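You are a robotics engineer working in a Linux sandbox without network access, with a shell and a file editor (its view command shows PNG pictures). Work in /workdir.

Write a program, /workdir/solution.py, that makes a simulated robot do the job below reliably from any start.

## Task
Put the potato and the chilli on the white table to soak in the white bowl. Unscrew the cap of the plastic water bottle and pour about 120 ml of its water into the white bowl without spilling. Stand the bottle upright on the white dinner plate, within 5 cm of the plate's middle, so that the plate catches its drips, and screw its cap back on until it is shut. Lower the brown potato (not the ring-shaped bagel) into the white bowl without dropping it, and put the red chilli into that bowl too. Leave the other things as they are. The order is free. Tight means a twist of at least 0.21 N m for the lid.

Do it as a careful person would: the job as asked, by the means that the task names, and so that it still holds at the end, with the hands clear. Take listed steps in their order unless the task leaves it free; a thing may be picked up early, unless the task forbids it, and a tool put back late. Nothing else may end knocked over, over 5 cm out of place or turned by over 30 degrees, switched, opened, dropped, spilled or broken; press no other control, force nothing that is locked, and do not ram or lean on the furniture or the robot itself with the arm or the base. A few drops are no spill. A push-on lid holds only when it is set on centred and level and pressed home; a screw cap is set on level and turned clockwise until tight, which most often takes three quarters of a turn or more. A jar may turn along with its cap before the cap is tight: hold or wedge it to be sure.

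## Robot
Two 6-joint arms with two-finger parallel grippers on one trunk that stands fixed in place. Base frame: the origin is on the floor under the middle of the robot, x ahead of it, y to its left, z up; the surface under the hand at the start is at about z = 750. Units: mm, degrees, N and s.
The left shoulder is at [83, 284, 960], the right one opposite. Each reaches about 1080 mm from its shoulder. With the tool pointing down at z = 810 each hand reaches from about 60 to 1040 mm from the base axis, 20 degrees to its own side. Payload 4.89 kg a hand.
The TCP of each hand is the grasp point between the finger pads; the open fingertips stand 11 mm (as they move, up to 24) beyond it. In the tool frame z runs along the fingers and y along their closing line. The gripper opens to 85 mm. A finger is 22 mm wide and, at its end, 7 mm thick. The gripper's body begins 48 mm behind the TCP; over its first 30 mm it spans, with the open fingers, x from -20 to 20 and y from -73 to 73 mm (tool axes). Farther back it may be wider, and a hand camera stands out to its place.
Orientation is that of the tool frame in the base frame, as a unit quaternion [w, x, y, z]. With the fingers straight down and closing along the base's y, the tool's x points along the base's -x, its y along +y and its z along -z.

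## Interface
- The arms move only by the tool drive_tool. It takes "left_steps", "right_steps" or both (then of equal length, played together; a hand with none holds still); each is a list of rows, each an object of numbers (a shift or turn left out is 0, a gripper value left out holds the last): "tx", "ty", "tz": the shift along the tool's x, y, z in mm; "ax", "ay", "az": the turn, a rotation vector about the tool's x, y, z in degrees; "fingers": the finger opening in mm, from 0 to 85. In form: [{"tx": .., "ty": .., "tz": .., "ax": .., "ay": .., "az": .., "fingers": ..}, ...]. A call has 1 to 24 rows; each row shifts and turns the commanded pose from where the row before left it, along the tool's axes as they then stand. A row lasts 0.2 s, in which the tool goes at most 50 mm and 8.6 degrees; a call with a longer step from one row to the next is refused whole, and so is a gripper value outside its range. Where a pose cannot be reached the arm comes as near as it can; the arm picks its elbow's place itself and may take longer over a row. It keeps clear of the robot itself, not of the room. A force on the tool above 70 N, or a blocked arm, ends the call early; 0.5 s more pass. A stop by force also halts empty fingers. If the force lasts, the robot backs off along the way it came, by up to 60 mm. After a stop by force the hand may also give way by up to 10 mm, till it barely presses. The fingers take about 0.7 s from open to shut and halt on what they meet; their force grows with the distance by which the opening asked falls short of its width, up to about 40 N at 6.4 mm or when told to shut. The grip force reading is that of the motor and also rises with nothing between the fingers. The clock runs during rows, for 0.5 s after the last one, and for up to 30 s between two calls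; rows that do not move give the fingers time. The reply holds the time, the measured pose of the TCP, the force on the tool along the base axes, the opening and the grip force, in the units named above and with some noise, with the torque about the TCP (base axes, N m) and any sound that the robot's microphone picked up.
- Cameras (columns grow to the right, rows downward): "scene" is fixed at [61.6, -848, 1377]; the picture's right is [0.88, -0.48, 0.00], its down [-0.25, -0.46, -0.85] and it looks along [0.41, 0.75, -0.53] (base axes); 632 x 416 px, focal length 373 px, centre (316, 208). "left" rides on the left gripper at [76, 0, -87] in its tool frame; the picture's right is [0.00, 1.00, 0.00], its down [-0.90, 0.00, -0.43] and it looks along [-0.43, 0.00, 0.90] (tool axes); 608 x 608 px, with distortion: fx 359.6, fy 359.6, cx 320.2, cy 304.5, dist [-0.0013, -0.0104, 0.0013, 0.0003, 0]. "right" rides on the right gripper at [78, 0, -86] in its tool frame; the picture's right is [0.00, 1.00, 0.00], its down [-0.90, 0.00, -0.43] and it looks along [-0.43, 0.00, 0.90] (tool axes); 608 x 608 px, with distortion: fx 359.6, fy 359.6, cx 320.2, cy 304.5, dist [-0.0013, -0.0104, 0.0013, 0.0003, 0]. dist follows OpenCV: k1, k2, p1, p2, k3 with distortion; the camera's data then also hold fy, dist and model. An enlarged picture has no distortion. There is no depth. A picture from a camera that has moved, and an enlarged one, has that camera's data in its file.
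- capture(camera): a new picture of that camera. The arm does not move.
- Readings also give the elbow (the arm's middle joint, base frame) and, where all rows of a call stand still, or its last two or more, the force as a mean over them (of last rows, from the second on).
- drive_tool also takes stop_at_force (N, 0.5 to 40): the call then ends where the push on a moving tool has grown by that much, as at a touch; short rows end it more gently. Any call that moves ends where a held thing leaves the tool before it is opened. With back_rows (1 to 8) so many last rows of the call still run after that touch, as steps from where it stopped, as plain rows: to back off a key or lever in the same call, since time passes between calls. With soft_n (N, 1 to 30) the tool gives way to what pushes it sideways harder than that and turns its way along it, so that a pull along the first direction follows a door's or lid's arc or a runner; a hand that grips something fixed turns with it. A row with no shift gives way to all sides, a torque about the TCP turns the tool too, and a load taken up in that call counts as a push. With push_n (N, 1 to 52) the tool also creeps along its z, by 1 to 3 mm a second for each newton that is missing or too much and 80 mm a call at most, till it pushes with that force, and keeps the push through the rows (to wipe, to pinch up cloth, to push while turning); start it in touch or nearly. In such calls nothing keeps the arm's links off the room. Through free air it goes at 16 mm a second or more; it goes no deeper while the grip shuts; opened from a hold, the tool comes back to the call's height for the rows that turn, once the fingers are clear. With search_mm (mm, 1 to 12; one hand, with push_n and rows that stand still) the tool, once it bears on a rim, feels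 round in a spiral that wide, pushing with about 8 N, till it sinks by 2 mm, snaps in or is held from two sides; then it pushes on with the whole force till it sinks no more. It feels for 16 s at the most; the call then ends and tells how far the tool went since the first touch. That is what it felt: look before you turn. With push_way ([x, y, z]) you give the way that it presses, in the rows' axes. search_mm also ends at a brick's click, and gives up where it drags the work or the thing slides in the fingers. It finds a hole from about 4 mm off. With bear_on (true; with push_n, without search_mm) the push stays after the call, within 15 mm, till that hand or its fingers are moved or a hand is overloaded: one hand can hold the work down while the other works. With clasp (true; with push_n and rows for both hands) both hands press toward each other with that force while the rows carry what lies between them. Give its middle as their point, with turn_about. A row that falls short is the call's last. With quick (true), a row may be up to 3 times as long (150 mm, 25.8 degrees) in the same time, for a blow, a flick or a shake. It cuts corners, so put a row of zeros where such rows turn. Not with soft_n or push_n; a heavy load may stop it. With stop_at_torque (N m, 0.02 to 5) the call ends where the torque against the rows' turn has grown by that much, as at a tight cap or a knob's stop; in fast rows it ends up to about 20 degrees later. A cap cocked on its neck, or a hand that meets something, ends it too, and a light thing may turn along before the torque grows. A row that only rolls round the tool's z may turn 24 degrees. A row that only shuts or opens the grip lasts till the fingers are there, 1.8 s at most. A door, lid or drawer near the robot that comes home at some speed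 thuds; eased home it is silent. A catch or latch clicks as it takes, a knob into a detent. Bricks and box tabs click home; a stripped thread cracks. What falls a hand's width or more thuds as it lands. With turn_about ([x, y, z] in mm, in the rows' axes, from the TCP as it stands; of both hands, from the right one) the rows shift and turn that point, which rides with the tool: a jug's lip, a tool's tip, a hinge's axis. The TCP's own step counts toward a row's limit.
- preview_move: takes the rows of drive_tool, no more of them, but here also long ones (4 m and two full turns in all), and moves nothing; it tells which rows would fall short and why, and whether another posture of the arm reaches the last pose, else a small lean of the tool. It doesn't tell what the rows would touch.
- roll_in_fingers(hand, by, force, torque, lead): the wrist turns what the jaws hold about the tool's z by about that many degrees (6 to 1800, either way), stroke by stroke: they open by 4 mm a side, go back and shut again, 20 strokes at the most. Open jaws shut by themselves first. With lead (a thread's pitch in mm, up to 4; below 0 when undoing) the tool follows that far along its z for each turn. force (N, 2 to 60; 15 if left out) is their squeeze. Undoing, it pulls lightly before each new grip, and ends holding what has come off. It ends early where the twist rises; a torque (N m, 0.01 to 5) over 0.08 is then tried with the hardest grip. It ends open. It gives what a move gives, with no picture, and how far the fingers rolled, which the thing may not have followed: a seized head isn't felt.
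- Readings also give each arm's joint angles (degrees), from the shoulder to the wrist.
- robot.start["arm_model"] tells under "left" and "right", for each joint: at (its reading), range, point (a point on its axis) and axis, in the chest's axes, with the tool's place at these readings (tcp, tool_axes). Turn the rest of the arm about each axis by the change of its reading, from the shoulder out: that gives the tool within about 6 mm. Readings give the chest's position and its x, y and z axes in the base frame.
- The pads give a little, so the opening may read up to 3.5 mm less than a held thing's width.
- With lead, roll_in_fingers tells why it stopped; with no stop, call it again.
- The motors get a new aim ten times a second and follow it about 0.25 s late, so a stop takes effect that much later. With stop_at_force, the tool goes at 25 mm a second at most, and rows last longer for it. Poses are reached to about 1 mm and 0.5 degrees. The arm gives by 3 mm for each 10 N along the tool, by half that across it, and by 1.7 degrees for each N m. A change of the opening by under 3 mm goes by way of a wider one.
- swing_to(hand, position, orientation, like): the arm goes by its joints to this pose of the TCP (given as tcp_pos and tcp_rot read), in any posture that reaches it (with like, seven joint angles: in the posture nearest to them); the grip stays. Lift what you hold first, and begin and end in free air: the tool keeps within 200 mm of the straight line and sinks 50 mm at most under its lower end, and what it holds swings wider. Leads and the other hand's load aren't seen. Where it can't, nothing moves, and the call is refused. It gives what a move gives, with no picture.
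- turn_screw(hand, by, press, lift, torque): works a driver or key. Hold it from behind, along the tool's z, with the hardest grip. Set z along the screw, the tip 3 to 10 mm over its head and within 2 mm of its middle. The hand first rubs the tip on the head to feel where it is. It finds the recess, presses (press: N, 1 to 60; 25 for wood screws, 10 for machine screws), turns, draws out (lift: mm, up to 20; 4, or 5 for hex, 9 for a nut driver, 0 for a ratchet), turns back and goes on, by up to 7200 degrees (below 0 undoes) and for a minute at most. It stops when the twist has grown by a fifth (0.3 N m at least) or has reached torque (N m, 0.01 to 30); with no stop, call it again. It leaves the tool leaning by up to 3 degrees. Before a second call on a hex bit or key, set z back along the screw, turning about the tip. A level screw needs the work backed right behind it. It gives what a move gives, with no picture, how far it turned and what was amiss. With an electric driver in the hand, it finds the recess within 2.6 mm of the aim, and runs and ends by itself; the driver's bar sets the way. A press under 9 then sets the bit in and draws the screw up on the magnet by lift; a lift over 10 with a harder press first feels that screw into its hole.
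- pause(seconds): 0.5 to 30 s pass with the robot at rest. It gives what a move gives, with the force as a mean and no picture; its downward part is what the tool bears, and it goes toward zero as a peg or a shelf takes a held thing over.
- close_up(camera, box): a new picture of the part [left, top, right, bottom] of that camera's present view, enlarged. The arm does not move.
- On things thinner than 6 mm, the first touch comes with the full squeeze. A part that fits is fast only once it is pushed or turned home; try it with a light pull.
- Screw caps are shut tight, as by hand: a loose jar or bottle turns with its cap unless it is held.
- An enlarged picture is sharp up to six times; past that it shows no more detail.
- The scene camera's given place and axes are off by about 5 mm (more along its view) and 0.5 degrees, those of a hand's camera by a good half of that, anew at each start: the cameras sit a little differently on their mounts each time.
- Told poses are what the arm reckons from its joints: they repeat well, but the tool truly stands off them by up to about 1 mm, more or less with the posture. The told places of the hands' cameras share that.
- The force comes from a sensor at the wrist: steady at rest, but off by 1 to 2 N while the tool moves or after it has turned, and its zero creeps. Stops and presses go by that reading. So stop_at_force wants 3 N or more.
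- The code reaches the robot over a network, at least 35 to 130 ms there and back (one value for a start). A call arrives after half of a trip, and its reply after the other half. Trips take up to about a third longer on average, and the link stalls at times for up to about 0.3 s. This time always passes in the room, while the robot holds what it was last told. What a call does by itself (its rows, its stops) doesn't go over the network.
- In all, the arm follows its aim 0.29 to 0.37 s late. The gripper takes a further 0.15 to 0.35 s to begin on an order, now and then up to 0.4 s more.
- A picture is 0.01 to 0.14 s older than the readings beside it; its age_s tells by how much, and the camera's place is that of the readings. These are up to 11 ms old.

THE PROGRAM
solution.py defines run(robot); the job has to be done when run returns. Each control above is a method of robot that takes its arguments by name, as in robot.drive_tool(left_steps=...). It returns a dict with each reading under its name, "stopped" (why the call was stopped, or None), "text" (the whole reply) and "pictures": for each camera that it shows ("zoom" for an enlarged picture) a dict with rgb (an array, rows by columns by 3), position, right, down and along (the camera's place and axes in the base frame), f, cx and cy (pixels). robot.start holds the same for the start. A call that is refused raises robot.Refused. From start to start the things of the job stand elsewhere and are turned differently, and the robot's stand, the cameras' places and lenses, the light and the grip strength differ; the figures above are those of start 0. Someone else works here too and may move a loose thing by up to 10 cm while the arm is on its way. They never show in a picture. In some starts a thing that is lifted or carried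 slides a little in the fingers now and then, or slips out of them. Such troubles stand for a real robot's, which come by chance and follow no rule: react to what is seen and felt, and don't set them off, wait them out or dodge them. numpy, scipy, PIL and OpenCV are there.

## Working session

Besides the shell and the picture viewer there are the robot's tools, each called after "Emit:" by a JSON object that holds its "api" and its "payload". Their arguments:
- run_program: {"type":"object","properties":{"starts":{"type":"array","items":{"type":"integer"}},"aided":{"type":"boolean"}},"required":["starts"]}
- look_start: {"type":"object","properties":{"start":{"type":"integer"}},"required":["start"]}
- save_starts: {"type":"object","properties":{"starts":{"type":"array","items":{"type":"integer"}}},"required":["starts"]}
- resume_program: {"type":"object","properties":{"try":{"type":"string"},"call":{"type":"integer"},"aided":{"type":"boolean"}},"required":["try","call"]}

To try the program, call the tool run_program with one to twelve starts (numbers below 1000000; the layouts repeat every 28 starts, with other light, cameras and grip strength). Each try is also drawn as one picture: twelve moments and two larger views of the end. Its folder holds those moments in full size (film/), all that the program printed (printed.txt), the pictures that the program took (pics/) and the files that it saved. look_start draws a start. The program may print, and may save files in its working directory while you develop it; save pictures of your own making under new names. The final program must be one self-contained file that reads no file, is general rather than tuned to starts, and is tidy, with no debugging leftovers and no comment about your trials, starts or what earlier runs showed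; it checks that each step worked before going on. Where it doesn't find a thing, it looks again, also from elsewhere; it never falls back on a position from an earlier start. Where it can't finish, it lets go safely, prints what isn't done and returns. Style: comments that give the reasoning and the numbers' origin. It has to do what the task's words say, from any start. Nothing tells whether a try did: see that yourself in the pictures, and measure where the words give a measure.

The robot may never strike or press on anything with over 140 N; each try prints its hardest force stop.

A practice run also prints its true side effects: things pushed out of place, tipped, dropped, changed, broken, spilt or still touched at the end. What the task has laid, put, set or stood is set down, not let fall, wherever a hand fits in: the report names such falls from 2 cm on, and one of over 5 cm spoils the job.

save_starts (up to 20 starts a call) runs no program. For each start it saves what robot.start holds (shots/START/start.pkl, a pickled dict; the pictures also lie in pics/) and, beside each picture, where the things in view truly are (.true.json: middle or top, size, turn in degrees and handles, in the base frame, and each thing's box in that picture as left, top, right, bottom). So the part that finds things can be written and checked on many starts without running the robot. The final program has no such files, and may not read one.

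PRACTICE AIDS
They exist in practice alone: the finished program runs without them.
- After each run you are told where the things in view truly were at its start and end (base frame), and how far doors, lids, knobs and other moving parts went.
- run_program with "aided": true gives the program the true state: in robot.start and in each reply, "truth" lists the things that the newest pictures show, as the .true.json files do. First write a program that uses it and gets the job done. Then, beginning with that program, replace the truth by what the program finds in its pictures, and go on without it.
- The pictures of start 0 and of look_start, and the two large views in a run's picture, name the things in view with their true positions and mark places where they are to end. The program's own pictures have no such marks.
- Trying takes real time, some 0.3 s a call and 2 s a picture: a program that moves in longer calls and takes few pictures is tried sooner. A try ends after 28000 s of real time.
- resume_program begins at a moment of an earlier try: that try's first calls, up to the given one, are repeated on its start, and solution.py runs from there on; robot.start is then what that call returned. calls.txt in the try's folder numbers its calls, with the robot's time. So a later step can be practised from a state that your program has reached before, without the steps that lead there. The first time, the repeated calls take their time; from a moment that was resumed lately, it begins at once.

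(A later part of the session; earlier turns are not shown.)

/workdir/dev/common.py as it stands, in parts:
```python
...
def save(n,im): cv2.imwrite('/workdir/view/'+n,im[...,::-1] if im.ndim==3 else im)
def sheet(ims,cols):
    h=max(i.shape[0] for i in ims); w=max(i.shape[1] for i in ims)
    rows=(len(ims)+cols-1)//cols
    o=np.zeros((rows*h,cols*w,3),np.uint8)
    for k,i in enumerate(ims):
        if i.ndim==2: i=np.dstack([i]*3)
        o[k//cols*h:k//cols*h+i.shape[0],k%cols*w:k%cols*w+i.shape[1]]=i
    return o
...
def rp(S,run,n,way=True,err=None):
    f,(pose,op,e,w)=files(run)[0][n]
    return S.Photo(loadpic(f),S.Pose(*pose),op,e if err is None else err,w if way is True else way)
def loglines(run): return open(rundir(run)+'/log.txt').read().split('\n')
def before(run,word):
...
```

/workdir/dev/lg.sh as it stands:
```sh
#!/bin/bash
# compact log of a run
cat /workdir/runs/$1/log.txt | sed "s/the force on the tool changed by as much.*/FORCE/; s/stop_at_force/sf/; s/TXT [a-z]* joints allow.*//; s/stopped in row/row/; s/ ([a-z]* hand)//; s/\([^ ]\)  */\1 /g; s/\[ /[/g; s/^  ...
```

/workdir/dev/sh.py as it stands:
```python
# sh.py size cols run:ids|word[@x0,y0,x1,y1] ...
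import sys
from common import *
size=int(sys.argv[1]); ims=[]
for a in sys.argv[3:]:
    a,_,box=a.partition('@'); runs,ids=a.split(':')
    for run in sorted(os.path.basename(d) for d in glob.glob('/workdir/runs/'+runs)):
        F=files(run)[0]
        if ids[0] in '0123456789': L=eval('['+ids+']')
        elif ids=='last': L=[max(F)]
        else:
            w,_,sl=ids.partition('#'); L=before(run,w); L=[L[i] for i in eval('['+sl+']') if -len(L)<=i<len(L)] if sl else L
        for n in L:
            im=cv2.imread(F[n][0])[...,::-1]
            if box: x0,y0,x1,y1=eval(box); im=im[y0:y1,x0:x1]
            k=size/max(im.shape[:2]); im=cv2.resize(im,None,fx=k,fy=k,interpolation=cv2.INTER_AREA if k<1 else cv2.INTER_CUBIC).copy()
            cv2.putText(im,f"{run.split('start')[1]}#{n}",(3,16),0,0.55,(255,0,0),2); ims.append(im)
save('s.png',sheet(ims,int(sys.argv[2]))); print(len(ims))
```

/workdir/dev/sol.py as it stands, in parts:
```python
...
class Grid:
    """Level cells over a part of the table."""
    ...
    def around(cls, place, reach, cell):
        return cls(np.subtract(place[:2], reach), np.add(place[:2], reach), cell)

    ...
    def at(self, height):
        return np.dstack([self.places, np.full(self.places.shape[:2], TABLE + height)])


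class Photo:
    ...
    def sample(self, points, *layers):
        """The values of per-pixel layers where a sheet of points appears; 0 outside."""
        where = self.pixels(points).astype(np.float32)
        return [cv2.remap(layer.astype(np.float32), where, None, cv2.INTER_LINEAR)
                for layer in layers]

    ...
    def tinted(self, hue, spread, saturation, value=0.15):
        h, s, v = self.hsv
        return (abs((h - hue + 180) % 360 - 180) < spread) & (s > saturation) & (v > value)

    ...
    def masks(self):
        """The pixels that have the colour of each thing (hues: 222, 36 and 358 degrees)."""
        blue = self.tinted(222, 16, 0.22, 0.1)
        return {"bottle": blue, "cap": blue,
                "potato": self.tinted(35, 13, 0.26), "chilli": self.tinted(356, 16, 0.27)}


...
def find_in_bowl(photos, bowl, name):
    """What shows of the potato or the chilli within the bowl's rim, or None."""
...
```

Emit:
{"api": "run_program", "payload": {"starts": [0,1,2,3,4,5,6,7,8,9,10,11], "aided": true}}

```text
start 0: the program ran to its end; ended at 147 s after 65 calls; force stops 0; side effects: none; picture: runs/013_start0/film.png
truly, at the start (base frame, mm): still water bottle middle [357.0, 205.0, 856.0], turned -78.0 degrees; cereal bowl middle [453.0, 35.0, 784.0], turned -34.0 degrees; dinner plate middle [436.0, -365.0, 762.0], turned 175.0 degrees; potato middle [686.0, 133.0, 774.0], turned 163.0 degrees; chilli middle [1008.0, 22.0, 759.0], turned 137.0 degrees; lid middle [357.0, 205.0, 960.0], turned -78.0 degrees
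truly, at the end (base frame, mm): still water bottle middle [357.0, 205.0, 856.0], turned -78.0 degrees; cereal bowl middle [452.0, 33.0, 784.0], turned -34.0 degrees; dinner plate middle [436.0, -365.0, 762.0], turned 175.0 degrees; potato middle [448.0, 25.0, 782.0], turned 135.0 degrees; chilli middle [447.0, 64.0, 789.0], turned 154.0 degrees; lid middle [357.0, 205.0, 960.0], turned -78.0 degrees; wide usb plug middle [646.0, 388.0, 753.0], turned -140.0 degrees
truly, parts that move: clamp release lever turns from 0 (shut) to 20 (open) degrees: -0 at the start, -0 to -0 on the way, -0 at the end
['mv_bottle:(80,55)', 'mv_bowl:(-70,60)', 'mv_plate:(60,-75)', 'mv_potato:(-70,70)', 'mv_chilli:(-60,-75)']
Not done: pouring the water (0 ml are in the bowl), standing it on the plate (no hand reaches the bottle, the bowl and the plate).
calls 65 wall 299

start 1: the program ran to its end; ended at 136 s after 59 calls; force stops 0; side effects: none; picture: runs/013_start1/film.png
truly, at the start (base frame, mm): still water bottle middle [238.0, 243.0, 856.0], turned -106.0 degrees; cereal bowl middle [281.0, -67.0, 784.0], turned -141.0 degrees; dinner plate middle [339.0, -336.0, 762.0], turned 176.0 degrees; potato middle [699.0, 202.0, 774.0], turned -143.0 degrees; chilli middle [862.0, 26.0, 759.0], turned 174.0 degrees; lid middle [238.0, 243.0, 960.0], turned -107.0 degrees; banana middle [695.0, -108.0, 766.0]
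truly, at the end (base frame, mm): still water bottle middle [238.0, 243.0, 856.0], turned -106.0 degrees; cereal bowl middle [282.0, -64.0, 784.0], turned -141.0 degrees; dinner plate middle [339.0, -336.0, 762.0], turned 176.0 degrees; chilli middle [276.0, -88.0, 783.0], turned -18.0 degrees
truly, parts that move: clamp release lever turns from 0 (shut) to 20 (open) degrees: -0 at the start, -0 to -0 on the way, -0 at the end
['mv_bottle:(-90,-35)', 'mv_bowl:(90,-30)', 'mv_plate:(-95,10)', 'mv_potato:(30,-90)', 'mv_chilli:(20,95)']
Not done: pouring the water (0 ml are in the bowl), standing it on the plate (no hand reaches the bottle, the bowl and the plate).
calls 59 wall 307

start 2: the program ran to its end; ended at 357 s after 163 calls; force stops 0; side effects: none; picture: runs/013_start2/film.png
truly, at the start (base frame, mm): still water bottle middle [798.0, 138.0, 856.0], turned 46.0 degrees; cereal bowl middle [599.0, 111.0, 784.0], turned -58.0 degrees; dinner plate middle [638.0, -271.0, 762.0], turned -74.0 degrees; potato middle [949.0, 385.0, 774.0], turned -172.0 degrees; chilli middle [735.0, 263.0, 759.0], turned 165.0 degrees; lid middle [798.0, 138.0, 960.0], turned 46.0 degrees; wide usb plug middle [746.0, 438.0, 753.0], turned -140.0 degrees
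truly, at the end (base frame, mm): still water bottle middle [636.0, -268.0, 863.0], turned 44.0 degrees; cereal bowl middle [600.0, 110.0, 784.0], turned -61.0 degrees; dinner plate middle [638.0, -271.0, 762.0], turned -74.0 degrees; potato middle [599.0, 101.0, 782.0], turned -158.0 degrees; chilli middle [573.0, 140.0, 792.0], turned -173.0 degrees; lid middle [636.0, -268.0, 966.0], turned 104.0 degrees; carrot middle [790.0, -550.0, 766.0], turned 75.0 degrees
['mv_bottle:(-20,95)', 'tip_bowl:(50,50)', 'lay_bowl:(80,-55)', 'lay_bowl@2:(-70,-65)']
calls 163 wall 1129 = water_left 366.5 = water_left 265.5 = water_left 245.7

start 3: the program ran to its end; ended at 211 s after 108 calls; force stops 0; side effects: bagel was pushed out of place; picture: runs/013_start3/film.png
truly, at the start (base frame, mm): still water bottle middle [271.0, 245.0, 856.0], turned 65.0 degrees; cereal bowl middle [407.0, 56.0, 784.0], turned -10.0 degrees; dinner plate middle [353.0, -229.0, 762.0], turned -4.0 degrees; potato middle [511.0, 268.0, 774.0], turned -60.0 degrees; chilli middle [791.0, 175.0, 759.0], turned 180.0 degrees; lid middle [271.0, 245.0, 960.0], turned 65.0 degrees; banana middle [695.0, -8.0, 766.0]; takeout bowl middle [769.0, -142.0, 785.0], turned 0.0 degrees; wide usb plug middle [496.0, 438.0, 753.0], turned -140.0 degrees
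truly, at the end (base frame, mm): still water bottle middle [271.0, 245.0, 856.0], turned 65.0 degrees; cereal bowl middle [407.0, 56.0, 784.0], turned -10.0 degrees; dinner plate middle [353.0, -229.0, 762.0], turned -4.0 degrees; potato middle [403.0, 59.0, 782.0], turned -107.0 degrees; chilli middle [446.0, 59.0, 808.0], turned 84.0 degrees; apple middle [670.0, -490.0, 783.0], turned 30.0 degrees; masking tape middle [510.0, -710.0, 762.0], turned 0.0 degrees; carrot middle [540.0, -550.0, 766.0], turned 75.0 degrees; hex key middle [640.0, -720.0, 752.0], turned 85.0 degrees; onion middle [780.0, -450.0, 789.0], turned 10.0 degrees
truly, parts that move: clamp jaw slides from -27 (shut) to 30 (open) mm: -0.8 at the start, -0.8 to -0.8 on the way, -0.8 at the end; clamp release lever turns from 0 (shut) to 20 (open) degrees: -0 at the start, -0 to -0 on the way, -0 at the end
['dry', 'slip_potato@2', 'slip_chilli@2']
calls 108 wall 625

start 4: the program ran to its end; ended at 164 s after 73 calls; force stops 0; side effects: none; picture: runs/013_start4/film.png
truly, at the start (base frame, mm): still water bottle middle [550.0, 79.0, 856.0], turned -89.0 degrees; cereal bowl middle [711.0, -59.0, 784.0], turned -113.0 degrees; dinner plate middle [603.0, -368.0, 762.0], turned 19.0 degrees; potato middle [605.0, 237.0, 774.0], turned -13.0 degrees; chilli middle [947.0, 12.0, 759.0], turned -2.0 degrees; lid middle [550.0, 79.0, 960.0], turned -89.0 degrees
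truly, at the end (base frame, mm): still water bottle middle [550.0, 79.0, 856.0], turned -89.0 degrees; cereal bowl middle [711.0, -59.0, 784.0], turned -113.0 degrees; dinner plate middle [603.0, -368.0, 762.0], turned 19.0 degrees; potato middle [715.0, -70.0, 782.0], turned -12.0 degrees; chilli middle [715.0, -32.0, 785.0], turned -178.0 degrees
['dry', 'slip_potato@1', 'slip_chilli@1']
calls 73 wall 340

start 5: the program ran to its end; ended at 107 s after 56 calls; force stops 0; side effects: potato was dropped, not set down; picture: runs/013_start5/film.png
truly, at the start (base frame, mm): still water bottle middle [282.0, 244.0, 856.0], turned -135.0 degrees; cereal bowl middle [481.0, 98.0, 784.0], turned 83.0 degrees; dinner plate middle [376.0, -226.0, 762.0], turned 79.0 degrees; potato middle [634.0, 261.0, 774.0], turned 101.0 degrees; chilli middle [874.0, 164.0, 759.0], turned -57.0 degrees; lid middle [282.0, 244.0, 960.0], turned -135.0 degrees; wide usb plug middle [546.0, 388.0, 753.0], turned -140.0 degrees; cross screwdriver middle [610.0, 560.0, 765.0], turned 8.0 degrees
truly, at the end (base frame, mm): still water bottle middle [282.0, 244.0, 856.0], turned -135.0 degrees; cereal bowl middle [481.0, 98.0, 784.0], turned 83.0 degrees; dinner plate middle [376.0, -226.0, 762.0], turned 79.0 degrees; potato middle [491.0, 105.0, 782.0], turned 114.0 degrees; chilli middle [460.0, 90.0, 782.0], turned -69.0 degrees
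truly, parts that move: laptop power button slides from 0 (shut) to 2 (open) mm: -0 at the start, -0 to -0 on the way, -0 at the end; clamp release lever turns from 0 (shut) to 20 (open) degrees: -0 at the start, -0 to -0 on the way, -0 at the end
['dry', 'slip_potato@4', 'slip_chilli@3']
calls 56 wall 234

start 6: the program ran to its end; ended at 462 s after 253 calls; force stops 0; side effects: none; picture: runs/013_start6/film.png
truly, at the start (base frame, mm): still water bottle middle [482.0, 413.0, 856.0], turned -44.0 degrees; cereal bowl middle [492.0, 256.0, 784.0], turned 68.0 degrees; dinner plate middle [555.0, -259.0, 762.0], turned 135.0 degrees; potato middle [848.0, 337.0, 774.0], turned -40.0 degrees; chilli middle [1013.0, 185.0, 759.0], turned 22.0 degrees; lid middle [482.0, 413.0, 960.0], turned -44.0 degrees; wide usb plug middle [696.0, 438.0, 753.0], turned -140.0 degrees; cross screwdriver middle [760.0, 610.0, 765.0], turned 8.0 degrees
truly, at the end (base frame, mm): still water bottle middle [551.0, -260.0, 863.0], turned -115.0 degrees; cereal bowl middle [492.0, 256.0, 784.0], turned 68.0 degrees; dinner plate middle [555.0, -259.0, 762.0], turned 135.0 degrees; potato middle [848.0, 337.0, 774.0], turned -40.0 degrees; chilli middle [1013.0, 185.0, 759.0], turned 22.0 degrees; lid middle [551.0, -260.0, 969.0], turned -146.0 degrees; carrot middle [740.0, -550.0, 766.0], turned 75.0 degrees
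['noveg', 'slip_cap@2']
Not done: pouring the water (0 ml are in the bowl), shutting the bottle (the water does not run).
calls 252 wall 1161 = water_left 361.9 = water_left 361.9 = water_left 362.6 = water_left 361.9 = water_left 361.9 = water_left 362.6 = water_left 361.9 = water_left 361.9 = water_left 361.9 = water_left 361.9 = water_left 362.6 = water_left 361.9

start 7: the program ran to its end; ended at 574 s after 161 calls; force stops 0; side effects: none; picture: runs/013_start7/film.png
truly, at the start (base frame, mm): still water bottle middle [642.0, 369.0, 856.0], turned 126.0 degrees; cereal bowl middle [691.0, -30.0, 784.0], turned 0.0 degrees; dinner plate middle [721.0, -279.0, 762.0], turned 10.0 degrees; potato middle [832.0, 241.0, 774.0], turned -110.0 degrees; chilli middle [891.0, -10.0, 759.0], turned -163.0 degrees; lid middle [642.0, 369.0, 960.0], turned 126.0 degrees; wide usb plug middle [796.0, 338.0, 753.0], turned -140.0 degrees; cross screwdriver middle [860.0, 510.0, 765.0], turned 8.0 degrees
truly, at the end (base frame, mm): still water bottle middle [715.0, -275.0, 863.0], turned 66.0 degrees; cereal bowl middle [691.0, -30.0, 784.0], turned 0.0 degrees; dinner plate middle [721.0, -279.0, 762.0], turned 10.0 degrees; potato middle [832.0, 241.0, 774.0], turned -110.0 degrees; chilli middle [891.0, -10.0, 759.0], turned -163.0 degrees; lid middle [697.0, -222.0, 763.0], turned -109.0 degrees; banana middle [995.0, -108.0, 766.0]; takeout bowl middle [1069.0, -242.0, 785.0], turned 0.0 degrees
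truly, parts that move: laptop power button slides from 0 (shut) to 2 (open) mm: -0 at the start, -0 to -0 on the way, -0 at the end
['noveg', 'slip_cap@3']
Not done: shutting the bottle (the cap did not come off: the jaws are shut, and hold nothing).
calls 161 wall 1766 = water_left 360.3 = water_left 361.1 = water_left 262.5 = water_left 240.3

start 8: the program ran to its end; ended at 321 s after 165 calls; force stops 0; side effects: none; picture: runs/013_start8/film.png
truly, at the start (base frame, mm): still water bottle middle [329.0, 15.0, 856.0], turned 122.0 degrees; cereal bowl middle [594.0, 126.0, 784.0], turned -71.0 degrees; dinner plate middle [608.0, -351.0, 762.0], turned 180.0 degrees; potato middle [464.0, 292.0, 774.0], turned 35.0 degrees; chilli middle [946.0, -55.0, 759.0], turned 92.0 degrees; lid middle [329.0, 15.0, 960.0], turned 122.0 degrees; banana middle [795.0, -108.0, 766.0]; wide usb plug middle [596.0, 338.0, 753.0], turned -140.0 degrees
truly, at the end (base frame, mm): still water bottle middle [539.0, 33.0, 856.0], turned 124.0 degrees; cereal bowl middle [594.0, 126.0, 784.0], turned -71.0 degrees; dinner plate middle [608.0, -351.0, 762.0], turned 180.0 degrees; potato middle [464.0, 292.0, 774.0], turned 35.0 degrees; chilli middle [946.0, -55.0, 759.0], turned 92.0 degrees; lid middle [666.0, -257.0, 779.0], turned -138.0 degrees
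truly, parts that move: laptop lid turns from 0 (shut) to 125 (open) degrees: 108.1 at the start, 108.1 to 108.1 on the way, 108.1 at the end
['noveg', 'slide@2:12', 'slide@4:8']
Not done: shutting the bottle, standing it on the plate (the bottle is no longer to be seen).
calls 165 wall 1029 = water_left 367.2 = water_left 279.3 = water_left 252.5

start 9: the program ran to its end; ended at 282 s after 129 calls; force stops 0; side effects: none; picture: runs/013_start9/film.png
truly, at the start (base frame, mm): still water bottle middle [735.0, -156.0, 856.0], turned -134.0 degrees; cereal bowl middle [810.0, 20.0, 784.0], turned 76.0 degrees; dinner plate middle [900.0, 297.0, 762.0], turned 90.0 degrees; potato middle [919.0, -279.0, 774.0], turned -91.0 degrees; chilli middle [419.0, 146.0, 759.0], turned -158.0 degrees; lid middle [735.0, -156.0, 960.0], turned -134.0 degrees; raisin bagel middle [590.0, -43.0, 769.0]; wide usb plug middle [754.0, -289.0, 753.0], turned 40.0 degrees; long usb cable middle [462.0, -370.0, 752.0]; banana middle [555.0, 158.0, 766.0]; cross screwdriver middle [690.0, -460.0, 765.0], turned -172.0 degrees; takeout bowl middle [481.0, 292.0, 785.0], turned 180.0 degrees
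truly, at the end (base frame, mm): still water bottle middle [896.0, 290.0, 863.0], turned -106.0 degrees; cereal bowl middle [810.0, 20.0, 784.0], turned 76.0 degrees; dinner plate middle [900.0, 297.0, 762.0], turned 90.0 degrees; potato middle [919.0, -279.0, 774.0], turned -91.0 degrees; chilli middle [419.0, 146.0, 759.0], turned -158.0 degrees; laptop lid middle [562.0, -745.0, 871.0], turned to 108.1 degrees (shut 0.0, open 125.0); cross screwdriver middle [690.0, -460.0, 765.0], turned -172.0 degrees; laptop power button middle [630.0, -579.0, 759.0], slid to -0.0 (shut 0.0, open 2.0); takeout bowl middle [481.0, 292.0, 785.0], turned 180.0 degrees; paper cup middle [330.0, 580.0, 806.0], turned 180.0 degrees; long usb cable middle [462.0, -370.0, 752.0]; pencil middle [464.0, -620.0, 754.0], turned 156.0 degrees
truly, parts that move: laptop power button slides from 0 (shut) to 2 (open) mm: -0 at the start, -0 to -0 on the way, -0 at the end; laptop lid turns from 0 (shut) to 125 (open) degrees: 108.1 at the start, 108.1 to 108.1 on the way, 108.1 at the end
['noveg', 'low_slip:15']
calls 129 wall 900 = water_left 362.6 = water_left 269.4 = water_left 247.2

start 10: the program ran to its end; ended at 168 s after 72 calls; force stops 0; side effects: none; picture: runs/013_start10/film.png
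truly, at the start (base frame, mm): still water bottle middle [501.0, 154.0, 856.0], turned -129.0 degrees; cereal bowl middle [754.0, 16.0, 784.0], turned 168.0 degrees; dinner plate middle [754.0, -248.0, 762.0], turned -171.0 degrees; potato middle [1002.0, 249.0, 774.0], turned -106.0 degrees; chilli middle [680.0, 155.0, 759.0], turned 160.0 degrees; lid middle [501.0, 154.0, 960.0], turned -129.0 degrees; wide usb plug middle [746.0, 388.0, 753.0], turned -140.0 degrees
truly, at the end (base frame, mm): still water bottle middle [751.0, -249.0, 863.0], turned -178.0 degrees; cereal bowl middle [754.0, 16.0, 784.0], turned 168.0 degrees; dinner plate middle [754.0, -248.0, 762.0], turned -171.0 degrees; potato middle [1002.0, 249.0, 774.0], turned -106.0 degrees; chilli middle [680.0, 155.0, 759.0], turned 160.0 degrees; carrot middle [790.0, -600.0, 766.0], turned 75.0 degrees; masking tape middle [760.0, -760.0, 762.0], turned 0.0 degrees; lid middle [751.0, -249.0, 966.0], turned -119.0 degrees
['noveg', 'blind']
Not done: pouring the water (0 ml are in the bowl) (the water's level is not to be seen).
calls 72 wall 430

start 11: the program ran to its end; ended at 485 s after 220 calls; force stops 0; side effects: none; picture: runs/013_start11/film.png
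truly, at the start (base frame, mm): still water bottle middle [507.0, 191.0, 856.0], turned 137.0 degrees; cereal bowl middle [737.0, 148.0, 784.0], turned -80.0 degrees; dinner plate middle [755.0, -198.0, 762.0], turned 84.0 degrees; potato middle [637.0, 463.0, 774.0], turned 128.0 degrees; chilli middle [1048.0, 244.0, 759.0], turned -51.0 degrees; lid middle [507.0, 191.0, 960.0], turned 137.0 degrees; wide usb plug middle [746.0, 438.0, 753.0], turned -140.0 degrees
truly, at the end (base frame, mm): still water bottle middle [755.0, -195.0, 863.0], turned 103.0 degrees; cereal bowl middle [737.0, 148.0, 784.0], turned -80.0 degrees; dinner plate middle [755.0, -198.0, 762.0], turned 84.0 degrees; potato middle [637.0, 463.0, 774.0], turned 128.0 degrees; chilli middle [1048.0, 244.0, 759.0], turned -51.0 degrees
['noveg', 'nothread']
Not done: shutting the bottle (the cap did not take the thread).
calls 220 wall 1565 = water_left 367.2 = water_left 282.4 = water_left 246.4
```

```bash
cd /workdir/dev && ./lg.sh 013_start3 | sed -n '/INJECT slip_potato/,$p' | grep -v "glance\|still_there" | cut -c1-190 | sed 's/ w[0-9]* / /; s/F\[[^]]*\]//' | head -120
```

```text
** INJECT slip_potato@2
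#19 drive r2 t38 p[509.7 268.5 907.9]  g74.8/0.1 TXT heard: thud
#20 drive r2 t40 p[509.7 268.5 907.8]  g0.0/24.8 
!! pick Slipped('the potato slipped out of the right hand')
#21 drive r5 t41 p[510. 268.6 968.3]  g0.0/25.8 
#22 drive r2 t43 p[510. 268.6 968.3]  g85.2/0.1 
> search
#23 drive l9 t46 p[400.5 250.7 1319.4]  g85.2/0.0 
#24 captu l t46 [potato 513 270 774 0 y-67]
#25 drive r18 t50 p[400.8 -251.8 1317.1]  g85.2/0.0 
#26 captu r t50 w105
#27 drive l9 t53 p[721. 249.9 1299.9]  g85.2/0.0 
#28 captu l t53 w110
#29 drive r9 t56 p[720.5 -251.6 1297.6]  g85.2/0.0 
#30 captu r t56 w116
= find_in_bowl potato None
= locate potato None
#31 drive l13 t60 p[300.8 480.5 1289.3]  g85.2/0.0 
#32 captu l t60 w126
#33 drive r13 t63 p[301.2 -482.2 1286.3]  g85.2/0.1 
#34 captu r t63 w134
#35 drive l10 t66 p[650.9 520.4 1269.7]  g85.2/0.1 
#36 captu l t66 w140
#37 drive r10 t69 p[651.3 -521.6 1266. ]  g85.2/0.1 
#38 captu r t69 w148
#39 drive l12 t72 p[800.3 79.9 1220.2]  g85.2/0.0 
#40 captu l t72 w155
#41 drive l9 t75 p[600.5 329.8 1269.7]  g85.2/0.1 
#42 drive r12 t78 p[800.4 -80.9 1218.3]  g85.2/0.0 
#43 captu r t78 w168
= find_in_bowl potato None
= locate potato [512.1 271.3]
= search True
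= choose_grip (left, Choice(0 [511.9 272.4 778.1] z[0 0 -100] y26 85.0))
> pick left
#44 drive l10 t84 p[513. 272.3 907.8]  g85.2/0.2 
#45 captu l t84 w181
= find_in_bowl potato None
= locate potato [512.7 268.5]
#46 drive l3 t86 p[513.7 268.5 859.9]  g85.2/0.0 
#47 captu l t86 w185
= find_in_bowl potato None
= locate potato [512.9 267.9]
#48 drive l5 t87 p[513.6 268.6 812.7]  g85.2/0.0 
#49 drive l9 t90 p[513.6 269. 777.1]  g85.2/0.1 {'sf': 6}
#50 drive l2 t92 p[513.6 269. 777.5]  g60.0/35.8 
#51 drive l4 t94 p[513.8 269.2 797.7]  g60.0/35.5 
#52 drive l6 t96 p[513.5 269.1 907.7]  g60.0/35.7 
= pick True
> lay left
#53 drive l9 t98 p[406.9 56.6 938.5]  g60.0/35.9 
#54 captu l t98 [potato 407 58 935 1 y-107]
= locate bowl [407.3 56.2]
#55 drive l6 t100 p[406.6 56.6 853.5]  g60.0/35.5 
#56 captu l t100 [potato 407 57 850 1 y-107]
= locate bowl [406.4 57. ]
#57 drive l4 t102 p[406.7 56.6 821.3]  g60.0/35.6 
#58 drive l17 t106 p[406.7 56.4 785.8]  g60.0/35.7 {'sf': 3} STOP row 17: FORCE
#59 drive l2 t108 p[406.7 56.4 785.8]  g69.5/0.1 
#60 drive l8 t110 p[405.3 56.6 853. ]  g69.5/0.1 
#61 drive l5 t112 p[404.7 56.5 938.5]  g85.2/0.0 
#62 captu l t112 [potato 407 57 782 0 y-107]
= locate bowl [406.6 55.6]
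= find_in_bowl potato [405.6 57.2] 1.10
= locate potato [405.6 57.2]
> do
= choose_grip (right, Choice(13 [792.2 184.3 777.6] z[33 10 -94] y107 40))
> pick right
#63 drive r11 t120 p[749.2 172.8 899.9]  g85.2/0.0 
#64 captu r t120 w257
= find_in_bowl chilli None
= locate chilli [797.2 177.8]
#65 drive r3 t122 p[764.2 176.5 855. ]  g85.2/0.1 
#66 captu r t122 w262
= find_in_bowl chilli None
= locate chilli [797.7 177.5]
#67 drive r5 t124 p[779.6 180.8 810.5]  g40.0/0.1 
#68 drive r9 t127 p[790.9 184.3 777.5]  g40.0/0.1 {'sf': 6}
#69 drive r2 t129 p[790.9 184.3 777.5]  g17.2/35.5 
#70 drive r4 t130 p[791. 184.5 797.7]  g17.2/35.8 
#71 drive r6 t132 p[748.5 172.2 899. ]  g17.2/36.3 
** INJECT slip_chilli@2
#72 drive r2 t134 p[748.5 172.2 899.1]  g30.8/0.1 TXT heard: thud
#73 drive r2 t136 p[748.5 172.2 899.1]  g0.0/28.3 
!! pick Slipped('the chilli slipped out of the right hand')
#74 drive r5 t137 p[728.2 166.3 955.8]  g0.0/28.9 
#75 drive r2 t139 p[728.3 166.3 955.6]  g85.2/0.1 
> search
#76 drive l21 t145 p[399.4 248.8 1319.6]  g85.2/0.1 
#77 captu l t145 [chilli 744 171 768 19 y-179]
#78 drive r17 t149 p[401.6 -250. 1321.6]  g85.2/0.0 
#79 captu r t149 w313
#80 drive l9 t152 p[719.7 248.7 1300.5]  g85.2/0.0 
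#81 captu l t152 w318
#82 drive r9 t154 p[722.1 -251.1 1299.8]  g85.2/0.1 
#83 captu r t154 w324
= find_in_bowl chilli None
= locate chilli [749.9 175.3]
= search True
= choose_grip (right, Choice(17 [751.9 178.1 778.2] z[-3 17 -98] y101 40))
> pick right
#84 drive r15 t165 p[756.3 155.6 906.4]  g85.2/0.1 
#85 captu r t165 w347
= find_in_bowl chilli None
= locate chilli [751.3 174.8]
#86 drive r3 t168 p[755.8 164.2 858.8]  g85.2/0.1 
#87 captu r t168 w353
= find_in_bowl chilli None
= locate chilli [751.8 174.9]
#88 drive r5 t170 p[754.2 172.3 812.8]  g40.0/0.0 
#89 drive r9 t172 p[752.6 178.7 778.1]  g40.0/0.1 {'sf': 6}
#90 drive r2 t174 p[752.6 178.7 778.1]  g17.5/35.9 
#91 drive r4 t175 p[752.8 178.9 797.9]  g17.5/36.3 
#92 drive r6 t177 p[756.8 156.2 906.1]  g17.2/35.7 
= pick True
> lay right
#93 drive r23 t185 p[446.8 53.2 979.8]  g17.2/35.1 
#94 captu r t185 [chilli 441 63 971 26 y78]
= locate bowl [407.3 53.5]
#95 drive r6 t187 p[445.8 51.1 895. ]  g17.2/35.9 
```

View /workdir/runs/013_start3/film.png

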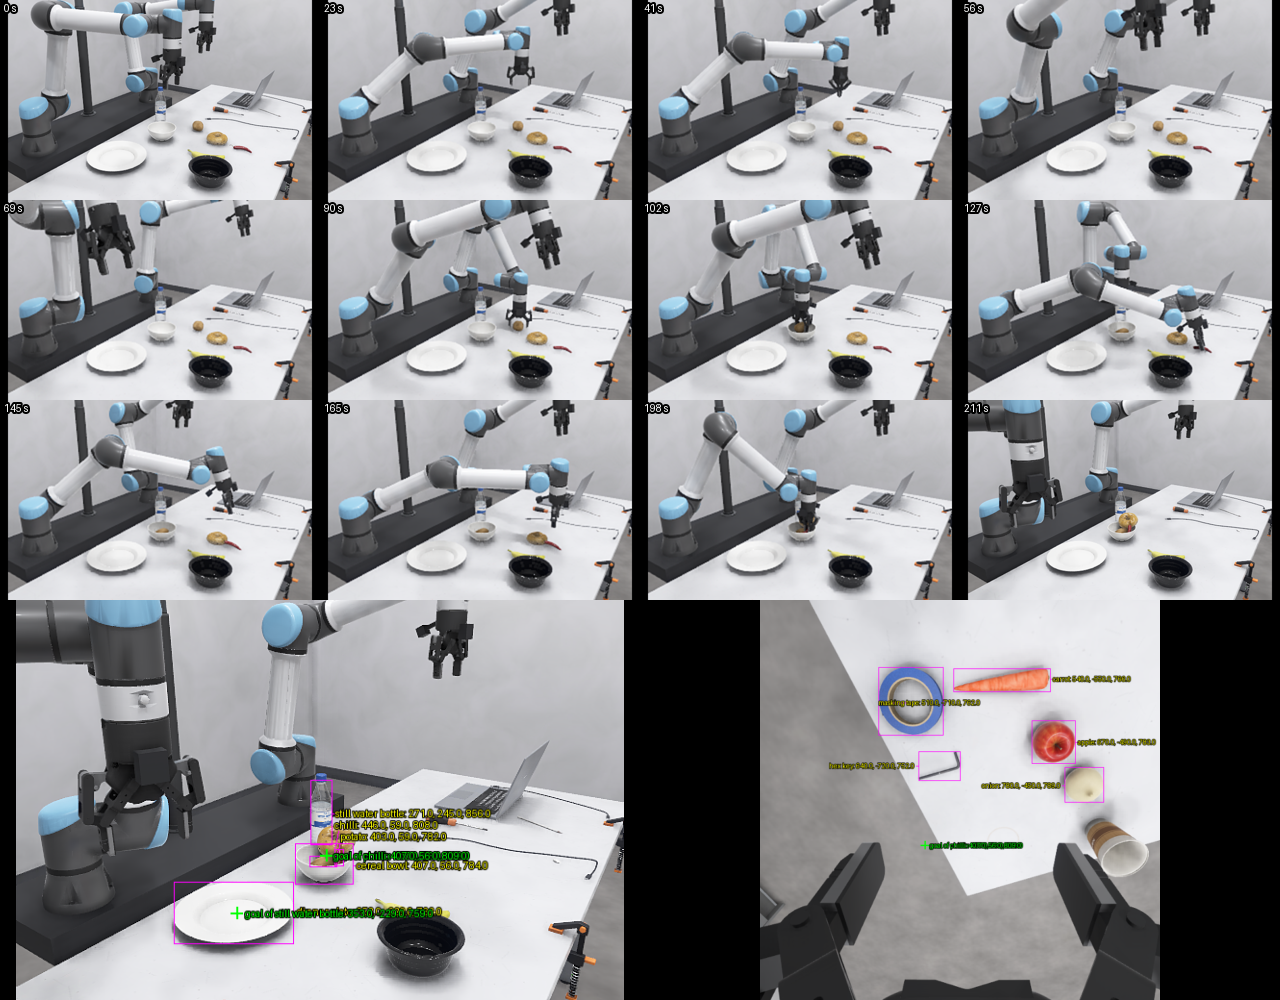

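```bash
cd /workdir/dev && cat > l2.sh <<'EOF'
#!/bin/bash
./lg.sh $1 | sed -n "/$2/,\$p" | grep -v "glance\|still_there\|find_in_bowl.*None" | sed 's/F\[[^]]*\]//' | cut -c1-${3:-150}
EOF
chmod +x l2.sh; ./l2.sh 013_start7 INJECT | grep -v "captu [lr] t[0-9]* w[0-9]*$" | awk 'NR<22 || NR>62' | head -100
```

```text
** INJECT slip_cap@3
#46 drive r2 t105 w267 p[600.9 -480.8 1149.3]  g45.2/0.1 TXT heard: thud
#47 drive r2 t106 w271 p[600.9 -480.8 1149.3]  g0.0/25.1 
!! park Slipped('the cap slipped out of the right hand')
!! go Slipped('the cap slipped out of the right hand')
!! get_ready_to_pour Slipped('the cap slipped out of the right hand')
!! pour Slipped('the cap slipped out of the right hand')
!! do Slipped('the cap slipped out of the right hand')
> do
> fetch_cap
#48 drive r2 t108 w275 p[600.9 -480.8 1149.3]  g84.8/0.1 
> search
#49 drive r9 t111 w281 p[399.2 -249.2 1319.4]  g84.8/0.0 
#50 captu r t111 w283 [lid 603 -478 756 180 y51]
#51 drive r9 t114 w289 p[719.2 -250.1 1301. ]  g84.8/0.1 
= locate cap [600. -480.7]
= search True
#53 drive r14 t118 w301 p[601.3 -481. 859.2]  g84.8/0.1 
> come_down_on_cap [600. -480.7 774. ]
= find_cap_top [603.6 -478.6]
#55 drive r5 t120 w308 p[605.4 -478.1 804.1]  g48.1/0.1 
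#77 captu r t160 w598 [lid 632 -135 1045 155 y114]
= locate bowl [691.5 -31.4]
= look_again 0.2
= get_ready_to_pour (-45, 1, 127.0)
> tip (-45, 1, 127.0) 81.2 86.1
= find_ring [85.3 -0.5 -0.8]
#79 drive l14 t164 w611 p[777.7 54.2 904.2]  g62.9/35.4 
#80 captu r t164 w613 [bottle 782 64 900 64 y60]
= locate bowl [691.4 -31.5]
#81 drive l4 t166 w617 p[777.9 54. 863.2]  g62.9/34.1 
#82 captu r t166 w619 [bottle 783 64 861 75 y69]
= locate bowl [691.4 -31.6]
= find_ring [83.9 -0.6 6. ]
#84 drive l5 t168 w631 p[769.6 55.2 873.4]  g62.9/35.0 
#85 drive l11 t171 w658 p[769. 55. 881.6]  g62.9/34.3 
#86 pause l t175 w700 p[769. 55.1 881.5]  g62.9/34.1 {'seconds': 3.0}
#87 drive l19 t179 w731 p[777.6 54.1 979.5]  g62.9/34.4 
= tip True
> water_left
#88 captu l t179 w734 [bottle 776 58 970 0 y51]
= find_ring [85.3 -0.2 -1. ]
= find_water_level 82.8
= water_left 240.3
> put_away
> stand_bottle
#89 drive r10 t183 w747 p[599.4 -480.3 1150.9]  g31.7/34.4 
#90 drive l13 t187 w758 p[718.8 -279. 980.6]  g62.9/34.3 
> look_again right plate
#91 drive r10 t190 w766 p[675.3 -353.9 1196.9]  g31.7/35.4 
#92 captu r t190 w768 [bottle 717 -276 971 0 y56] [lid 675 -354 1179 170 y111]
= locate plate [720.9 -281.2]
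= look_again 2.8
#93 drive l5 t192 w772 p[719.2 -278.5 917.9]  g62.9/34.1 
#94 captu r t192 w774 [bottle 717 -276 908 0 y57]
= locate plate [720.8 -281.1]
> set_bottle_down [719.1 -279. 873. ] z[77 -64 0] y-130
= find_ring [86.2 -0.2 -0.3]
#96 drive l3 t194 w781 p[720. -278.5 879.3]  g62.9/34.5 
#97 drive l13 t196 w786 p[719.2 -278.4 872.4]  g62.9/34.3 {'sf': 4} STOP row 10: FORCE
#98 drive l2 t198 w789 p[719.1 -278.5 872.5]  g76.4/0.0 
#99 drive l2 t199 w790 p[719.4 -279.6 873.3]  g76.4/0.1 
#100 captu l t199 w792 [bottle 717 -275 863 0 y57]
= find_ring [84.7 -1.4 -1.8]
> close_on_bottle 8.0
#101 drive l2 t202 w797 p[719.3 -279.2 873. ]  g62.9/34.4 
= find_ring [84.9 -0.4 -1.3]
> screw_on
> bring_capper 150.0
#103 drive r13 t205 w811 p[717.7 -275.6 1069.8]  g31.7/34.8 
= bring_capper [717.3 -275.7 984. ]
> seat_cap [717.3 -275.7 984. ] z[0 0 -100] y-119
#104 drive r6 t207 w818 p[717.8 -275.4 999.8]  g31.7/34.2 
#105 drive r20 t210 w824 p[717.8 -275.4 993.7]  g31.7/35.0 {'sf': 4} STOP row 12: FORCE
#106 drive r2 t228 w875 p[720.4 -270.3 993.5]  g31.7/34.4 {'push_n': 6, 'search_mm': 5} ['the right tool went since the first touch: [2.7, 4.8, 0.0]']
> start_thread
#107 drive r22 t233 w895 p[721.7 -272. 993.6]  g31.7/35.1 {'push_n': 6, 'stop_at_torque': 0.8}
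#108 drive r10 t234 w899 p[721.6 -271.8 993.8]  g31.7/34.3 {'sf': 5} STOP row 2: FORCE
#109 drive r2 t235 w902 p[721.2 -270.7 993.6]  g31.7/34.5 
= start_thread True
#110 roll_ r t277 w1012 p[721.5 -270.6 994.4]  g46.8/0.1 {'by': 540, 'force': 30, 'torque': 0.4, 'lead': 3.0} ['fingers rolled: 540.0', 'strokes: 4']
#111 roll_ r t320 w1121 p[720.4 -271.1 993.8]  g46.8/0.0 {'by': 540, 'force': 30, 'torque': 0.4, 'lead': 3.0} ['fingers rolled: 540.0', 'strokes: 4']
#112 roll_ r t363 w1220 p[719.8 -270.8 994.8]  g46.8/0.0 {'by': 540, 'force': 30, 'torque': 0.4, 'lead': 3.0} ['fingers rolled: 540.0', 'strokes: 4']
!! screw_on Trouble('the cap did not get tight: None')
!! put_away Trouble('the cap did not get tight: None')
!! do Trouble('the cap did not get tight: None')
> do
> put_away
> stand_bottle
#113 drive r12 t367 w1232 p[598.7 -630.3 1149.7]  g46.8/0.0 
#114 drive l5 t369 w1236 p[721.2 -281.1 979.6]  g62.9/35.0 
> look_again right plate
#115 drive r12 t372 w1245 p[676.7 -356.7 1195.1]  g46.8/0.1 
#116 captu r t372 w1247 [bottle 719 -278 969 0 y57] [lid 722 -274 1082 180 y162]
= locate plate [721.1 -281.3]
= look_again 0.4
#117 drive l5 t375 w1251 p[721.1 -281.1 917.5]  g62.9/34.3 
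#118 captu r t375 w1253 [bottle 719 -278 907 0 y57] [lid 722 -274 1020 180 y162]
= locate plate [720.9 -281.1]
> set_bottle_down [720.8 -281.1 873. ] z[77 -64 0] y-130
```

```bash
cd /workdir/dev && ./l2.sh 013_start8 "INJECT slide@4" | grep -v "captu [lr] t[0-9]* w[0-9]*$" | head -40; ./l2.sh 013_start8 "INJECT slide@2" | head -12
```

```text
** INJECT slide@4:8
#70 drive r2 t144 w609 p[540.4 32.7 980.2]  g76.8/0.1 TXT heard: thud
#71 drive r2 t145 w611 p[540.4 32.5 988.2]  g76.8/0.0 
#72 drive r2 t147 w615 p[540.5 32.5 988.1]  g0.0/30.6 
#73 drive r9 t149 w621 p[328. 14.9 981. ]  g0.0/30.1 
!! go Slipped('the bottle slipped out of the right hand')
!! stand_bottle Slipped('the bottle slipped out of the right hand')
!! put_away Slipped('the bottle slipped out of the right hand')
!! do Slipped('the bottle slipped out of the right hand')
> do
> free_slipped_bottle
> release_bottle
#74 drive r2 t151 w625 p[328. 15. 981.]  g85.1/0.0 
#75 drive r6 t153 w629 p[407.7 -14.7 980.5]  g85.1/0.0 
#76 captu r t153 w630 [bottle 539 33 856 0 y124]
= find_ring None
> look_again left bottle
#77 drive l8 t156 w635 p[388.8 14.8 1266.9]  g31.5/38.0 
#78 captu l t156 w637 [lid 386 15 1251 10 y-17]
= locate bottle None
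#79 drive l5 t159 w642 p[380.3 45.2 1386.8]  g31.5/37.8 
#80 captu l t159 w644 [lid 378 44 1371 10 y13]
= locate bottle None
#81 drive l17 t163 w654 p[327.9 138. 1247.5]  g31.5/38.4 
#82 captu l t163 w656 [lid 328 131 1233 25 y-108]
= locate bottle None
> search
#83 drive l13 t167 w664 p[399.4 250.4 1320.5]  g31.5/38.2 
#84 captu l t167 w666 [lid 399 251 1304 0 y-17]
#85 drive r13 t171 w673 p[399.9 -250.7 1319.2]  g85.1/0.1 
#87 drive l9 t173 w679 p[719.6 251. 1299.6]  g31.5/37.6 
#88 captu l t173 w681 [lid 721 251 1284 8 y-17]
#89 drive r9 t176 w686 p[719.9 -250.5 1298.9]  g85.1/0.0 
= locate bottle None
#91 drive l13 t180 w696 p[299.7 479.9 1289.8]  g31.5/37.5 
#92 captu l t180 w698 [lid 298 480 1274 5 y-17]
#93 drive r13 t184 w706 p[300.1 -481.1 1287.8]  g85.1/0.1 
#95 drive l10 t187 w713 p[649.3 520.4 1270. ]  g31.5/37.9 
#96 captu l t187 w715 [lid 653 521 1254 15 y-17]
#97 drive r10 t190 w720 p[650. -520.1 1268.7]  g85.1/0.0 
** INJECT slide@2:12
#38 drive r2 t80 w186 p[327.7 14.9 865.2]  g76.8/0.0 
#39 drive r2 t81 w189 p[327.9 14.9 876.9]  g76.8/0.0 
#40 drive r2 t84 w193 p[328. 14.9 876.9]  g63.2/37.7 
#41 drive l18 t89 w208 p[599.3 630.4 1150.6]  g31.5/37.6 
#42 drive r12 t92 w217 p[534.5 19.4 979.9]  g63.2/37.8 
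> look_again left bowl
#43 drive l12 t96 w229 p[488.6 187.6 1061.5]  g31.5/37.8 
#44 captu l t96 w231 [bottle 534 20 960 0 y123] [lid 494 184 1047 25 y-48]
= locate bowl [595.5 126.3]
= look_again 0.2
= get_ready_to_pour (150, 1, 127.0)
```

```bash
cd /workdir/dev && python sh.py 420 3 "013_start8:76,84,86,88,90" "013_start7:54"
```

```text
6
```

View /workdir/view/s.png

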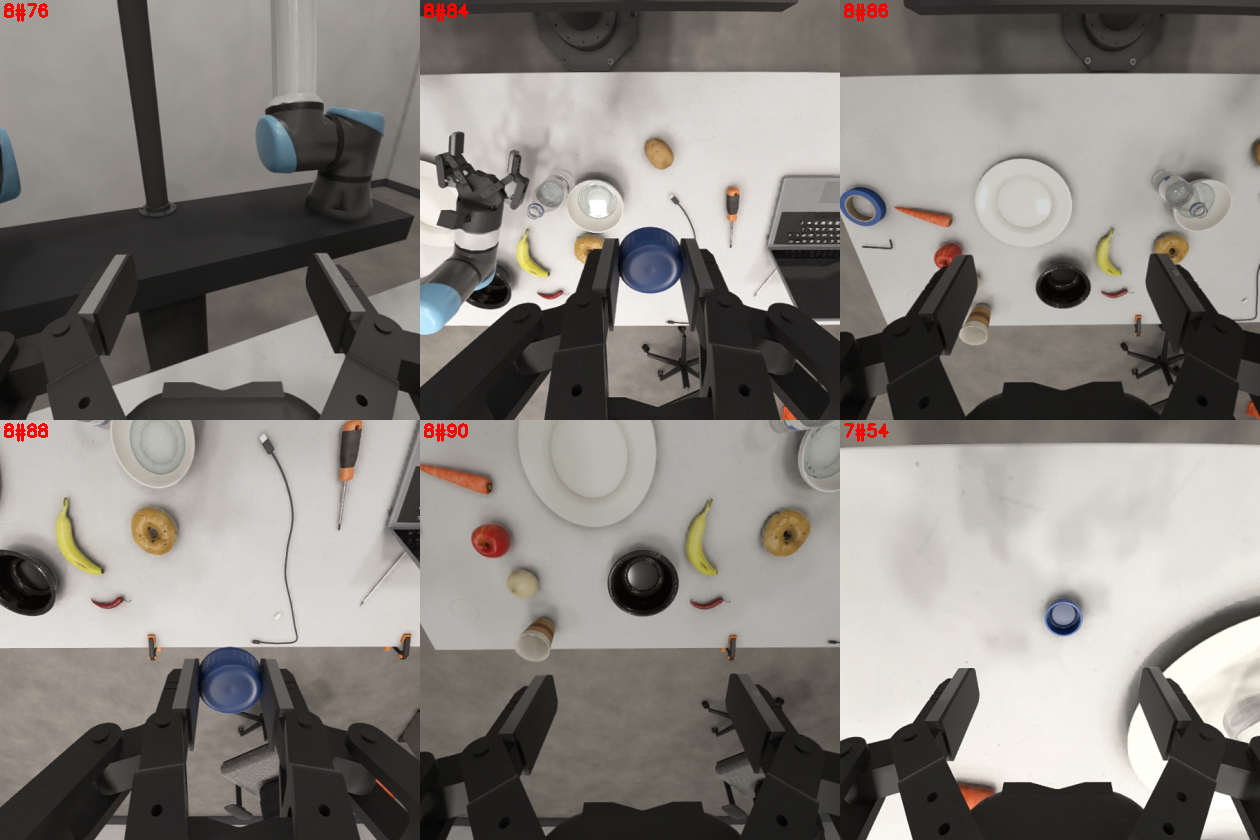

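```bash
cd /workdir/dev && cat > e16.py <<'EOF'
from common import *
import re,sys
vec=lambda l,k='[':np.array(l[l.index(k)+len(k):].split(']')[0].split(),float)
for d in sorted(glob.glob('/workdir/runs/'+sys.argv[1])):
    L=[l.strip() for l in open(d+'/log.txt')]
    for i,l in enumerate(L):
        if l.startswith('> seat_cap'):
            s=vec(l); o=[]
            for m in L[i+1:i+11]:
                if m[0]=='#' and ' p[' in m:
                    tag='S' if 'search' in m else 'T' if 'stop_at_torque' in m else 'R' if 'roll_' in m else ''
                    o.append(f"{tag}{vec(m,' p[')[2]-s[2]:.1f}/{vec(m,' F[')[2]:.0f}"+(m[m.index('touch:')+6:].strip("]'").replace(' ','') if tag=='S' else ''))
                    if tag=='R': break
            print(d[14:].replace('_start',' '),*o,[x.split()[-1] for x in L if x.startswith('= cap_gap')])
            break
EOF
python e16.py '01[12]*'
cat > e17.py <<'EOF'
from common import *
import sol as S
ims=[]
for n in (84,86,78,80,82,92,94):
    try: p=rp(S,'013_start8',n)
    except KeyError: continue
    g=S.Grid.around((539,33),70,1.0); pts=g.at(S.RING_HEIGHT)
    c=p.sample(pts,*cv2.split(p.rgb),p.masks['cap'],p.tinted(222,20,0.12,0.1))
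    ims+=[np.dstack(c[:3]).astype(np.uint8),(c[3]*255).astype(np.uint8),(c[4]*255).astype(np.uint8)]
save('s.png',sheet(ims,9))
EOF
python e17.py
```

```text
011 1000 15.2/-2 3.5/1 T0.9/6 0.9/-2 1.1/-2 R0.2/-0 ['1.9', '7.1', '1.9']
011 123456 14.1/2 2.8/0 T0.2/4 0.3/-2 0.3/-0 R-0.2/-0 ['1.7', '7.0', '1.7']
011 142 14.8/5 2.5/0 T0.1/2 0.5/-2 0.4/0 R-0.2/0 ['1.7', '7.0', '1.7']
011 15008 15.0/2 9.9/0 S3.6/0[-2.2,-1.0,-6.4 T1.0/4 1.4/-4 1.3/-1 R1.0/-0 ['1.6', '7.0', '1.5']
011 2345 14.6/-0 2.5/1 T0.0/6 0.4/-2 0.4/-0 R-0.2/-0 ['1.7', '6.9', '1.7']
011 31415 16.3/1 3.6/0 T1.2/6 1.4/-2 1.5/-1 R0.4/1 ['1.8', '7.1', '1.8']
011 424242 15.0/-1 3.2/1 T0.7/8 0.7/-1 0.7/-0 R0.2/0 ['1.8', '7.0', '1.7']
011 54321 14.3/1 3.1/-1 T0.4/5 0.4/1 0.5/1 R-0.1/0 ['1.4', '6.9', '1.5']
011 700001 15.8/1 3.1/-5 T0.4/4 0.4/0 0.4/0 R-0.2/0 ['1.4', '6.9', '1.5']
011 7777 14.3/-1 10.6/0 S4.1/1[-0.9,-0.7,-6.4 T1.7/7 1.9/-0 1.8/0 R1.1/-0 ['1.7', '6.9', '1.7']
011 987654 14.1/1 3.4/0 T0.9/4 1.2/-2 1.0/0 R0.5/0 ['1.8', '7.1', '1.9']
011 99999 15.0/-3 2.6/1 T0.2/8 0.6/-2 0.5/-0 R-0.3/-1 ['1.8', '7.2', '1.8']
012 200 14.2/0 10.7/0 S4.2/0[-0.3,0.5,-6.4 T1.7/5 1.9/-2 2.1/-2 R1.0/0 ['1.7', '7.0', '1.7']
012 203 14.4/8 2.9/0 T0.4/2 0.4/1 0.4/0 R0.2/0 ['1.7', '7.0', '1.8']
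012 206 15.5/2 3.5/1 T0.9/6 1.0/0 1.0/-0 R0.2/-0 ['1.8', '7.1', '1.8']
012 209 13.2/-4 2.5/0 T-0.1/6 0.3/-1 0.0/0 R-0.5/-0 ['1.7', '7.0', '1.7']
012 212 14.8/-0 9.9/1 S3.4/3[-1.4,-0.3,0.0 T0.8/4 0.9/-1 0.9/-0 R0.4/-0 ['1.8', '7.1', '1.8']
012 215 15.0/-5 9.0/1 S3.0/6[-1.9,-3.1,0.1 T0.2/8 1.6/-1 0.7/0 R0.7/-1 ['1.6', '7.0', '1.6']
012 218 15.5/-4 10.2/1 S3.6/1[-0.8,-0.5,-6.4 T1.3/7 1.5/-2 1.4/-1 R1.0/-0 ['1.6', '7.0', '1.6']
012 221 15.1/3 10.0/1 S3.1/0[1.6,0.0,-6.6 T0.6/3 0.7/-2 0.7/-0 R0.2/-0 ['1.8', '7.0', '1.7']
012 226 15.0/-1 3.0/0 T0.5/5 0.5/-2 0.7/0 R-0.3/0 ['2.3', '7.0', '2.3']
012 229 15.1/-3 3.2/-0 T0.7/4 0.9/-1 1.1/-1 R1.5/-0 ['1.8', '7.0', '1.5']
012 232 14.9/-2 11.2/0 S4.8/-0[-1.5,1.9,-6.3 T2.4/8 2.4/-1 2.4/-1 R2.1/-1 ['2.3', '7.0', '2.0']
012 235 13.6/-4 4.1/0 T1.8/7 2.0/-2 2.1/-1 R1.3/-0 ['1.8', '7.1', '1.8']
```

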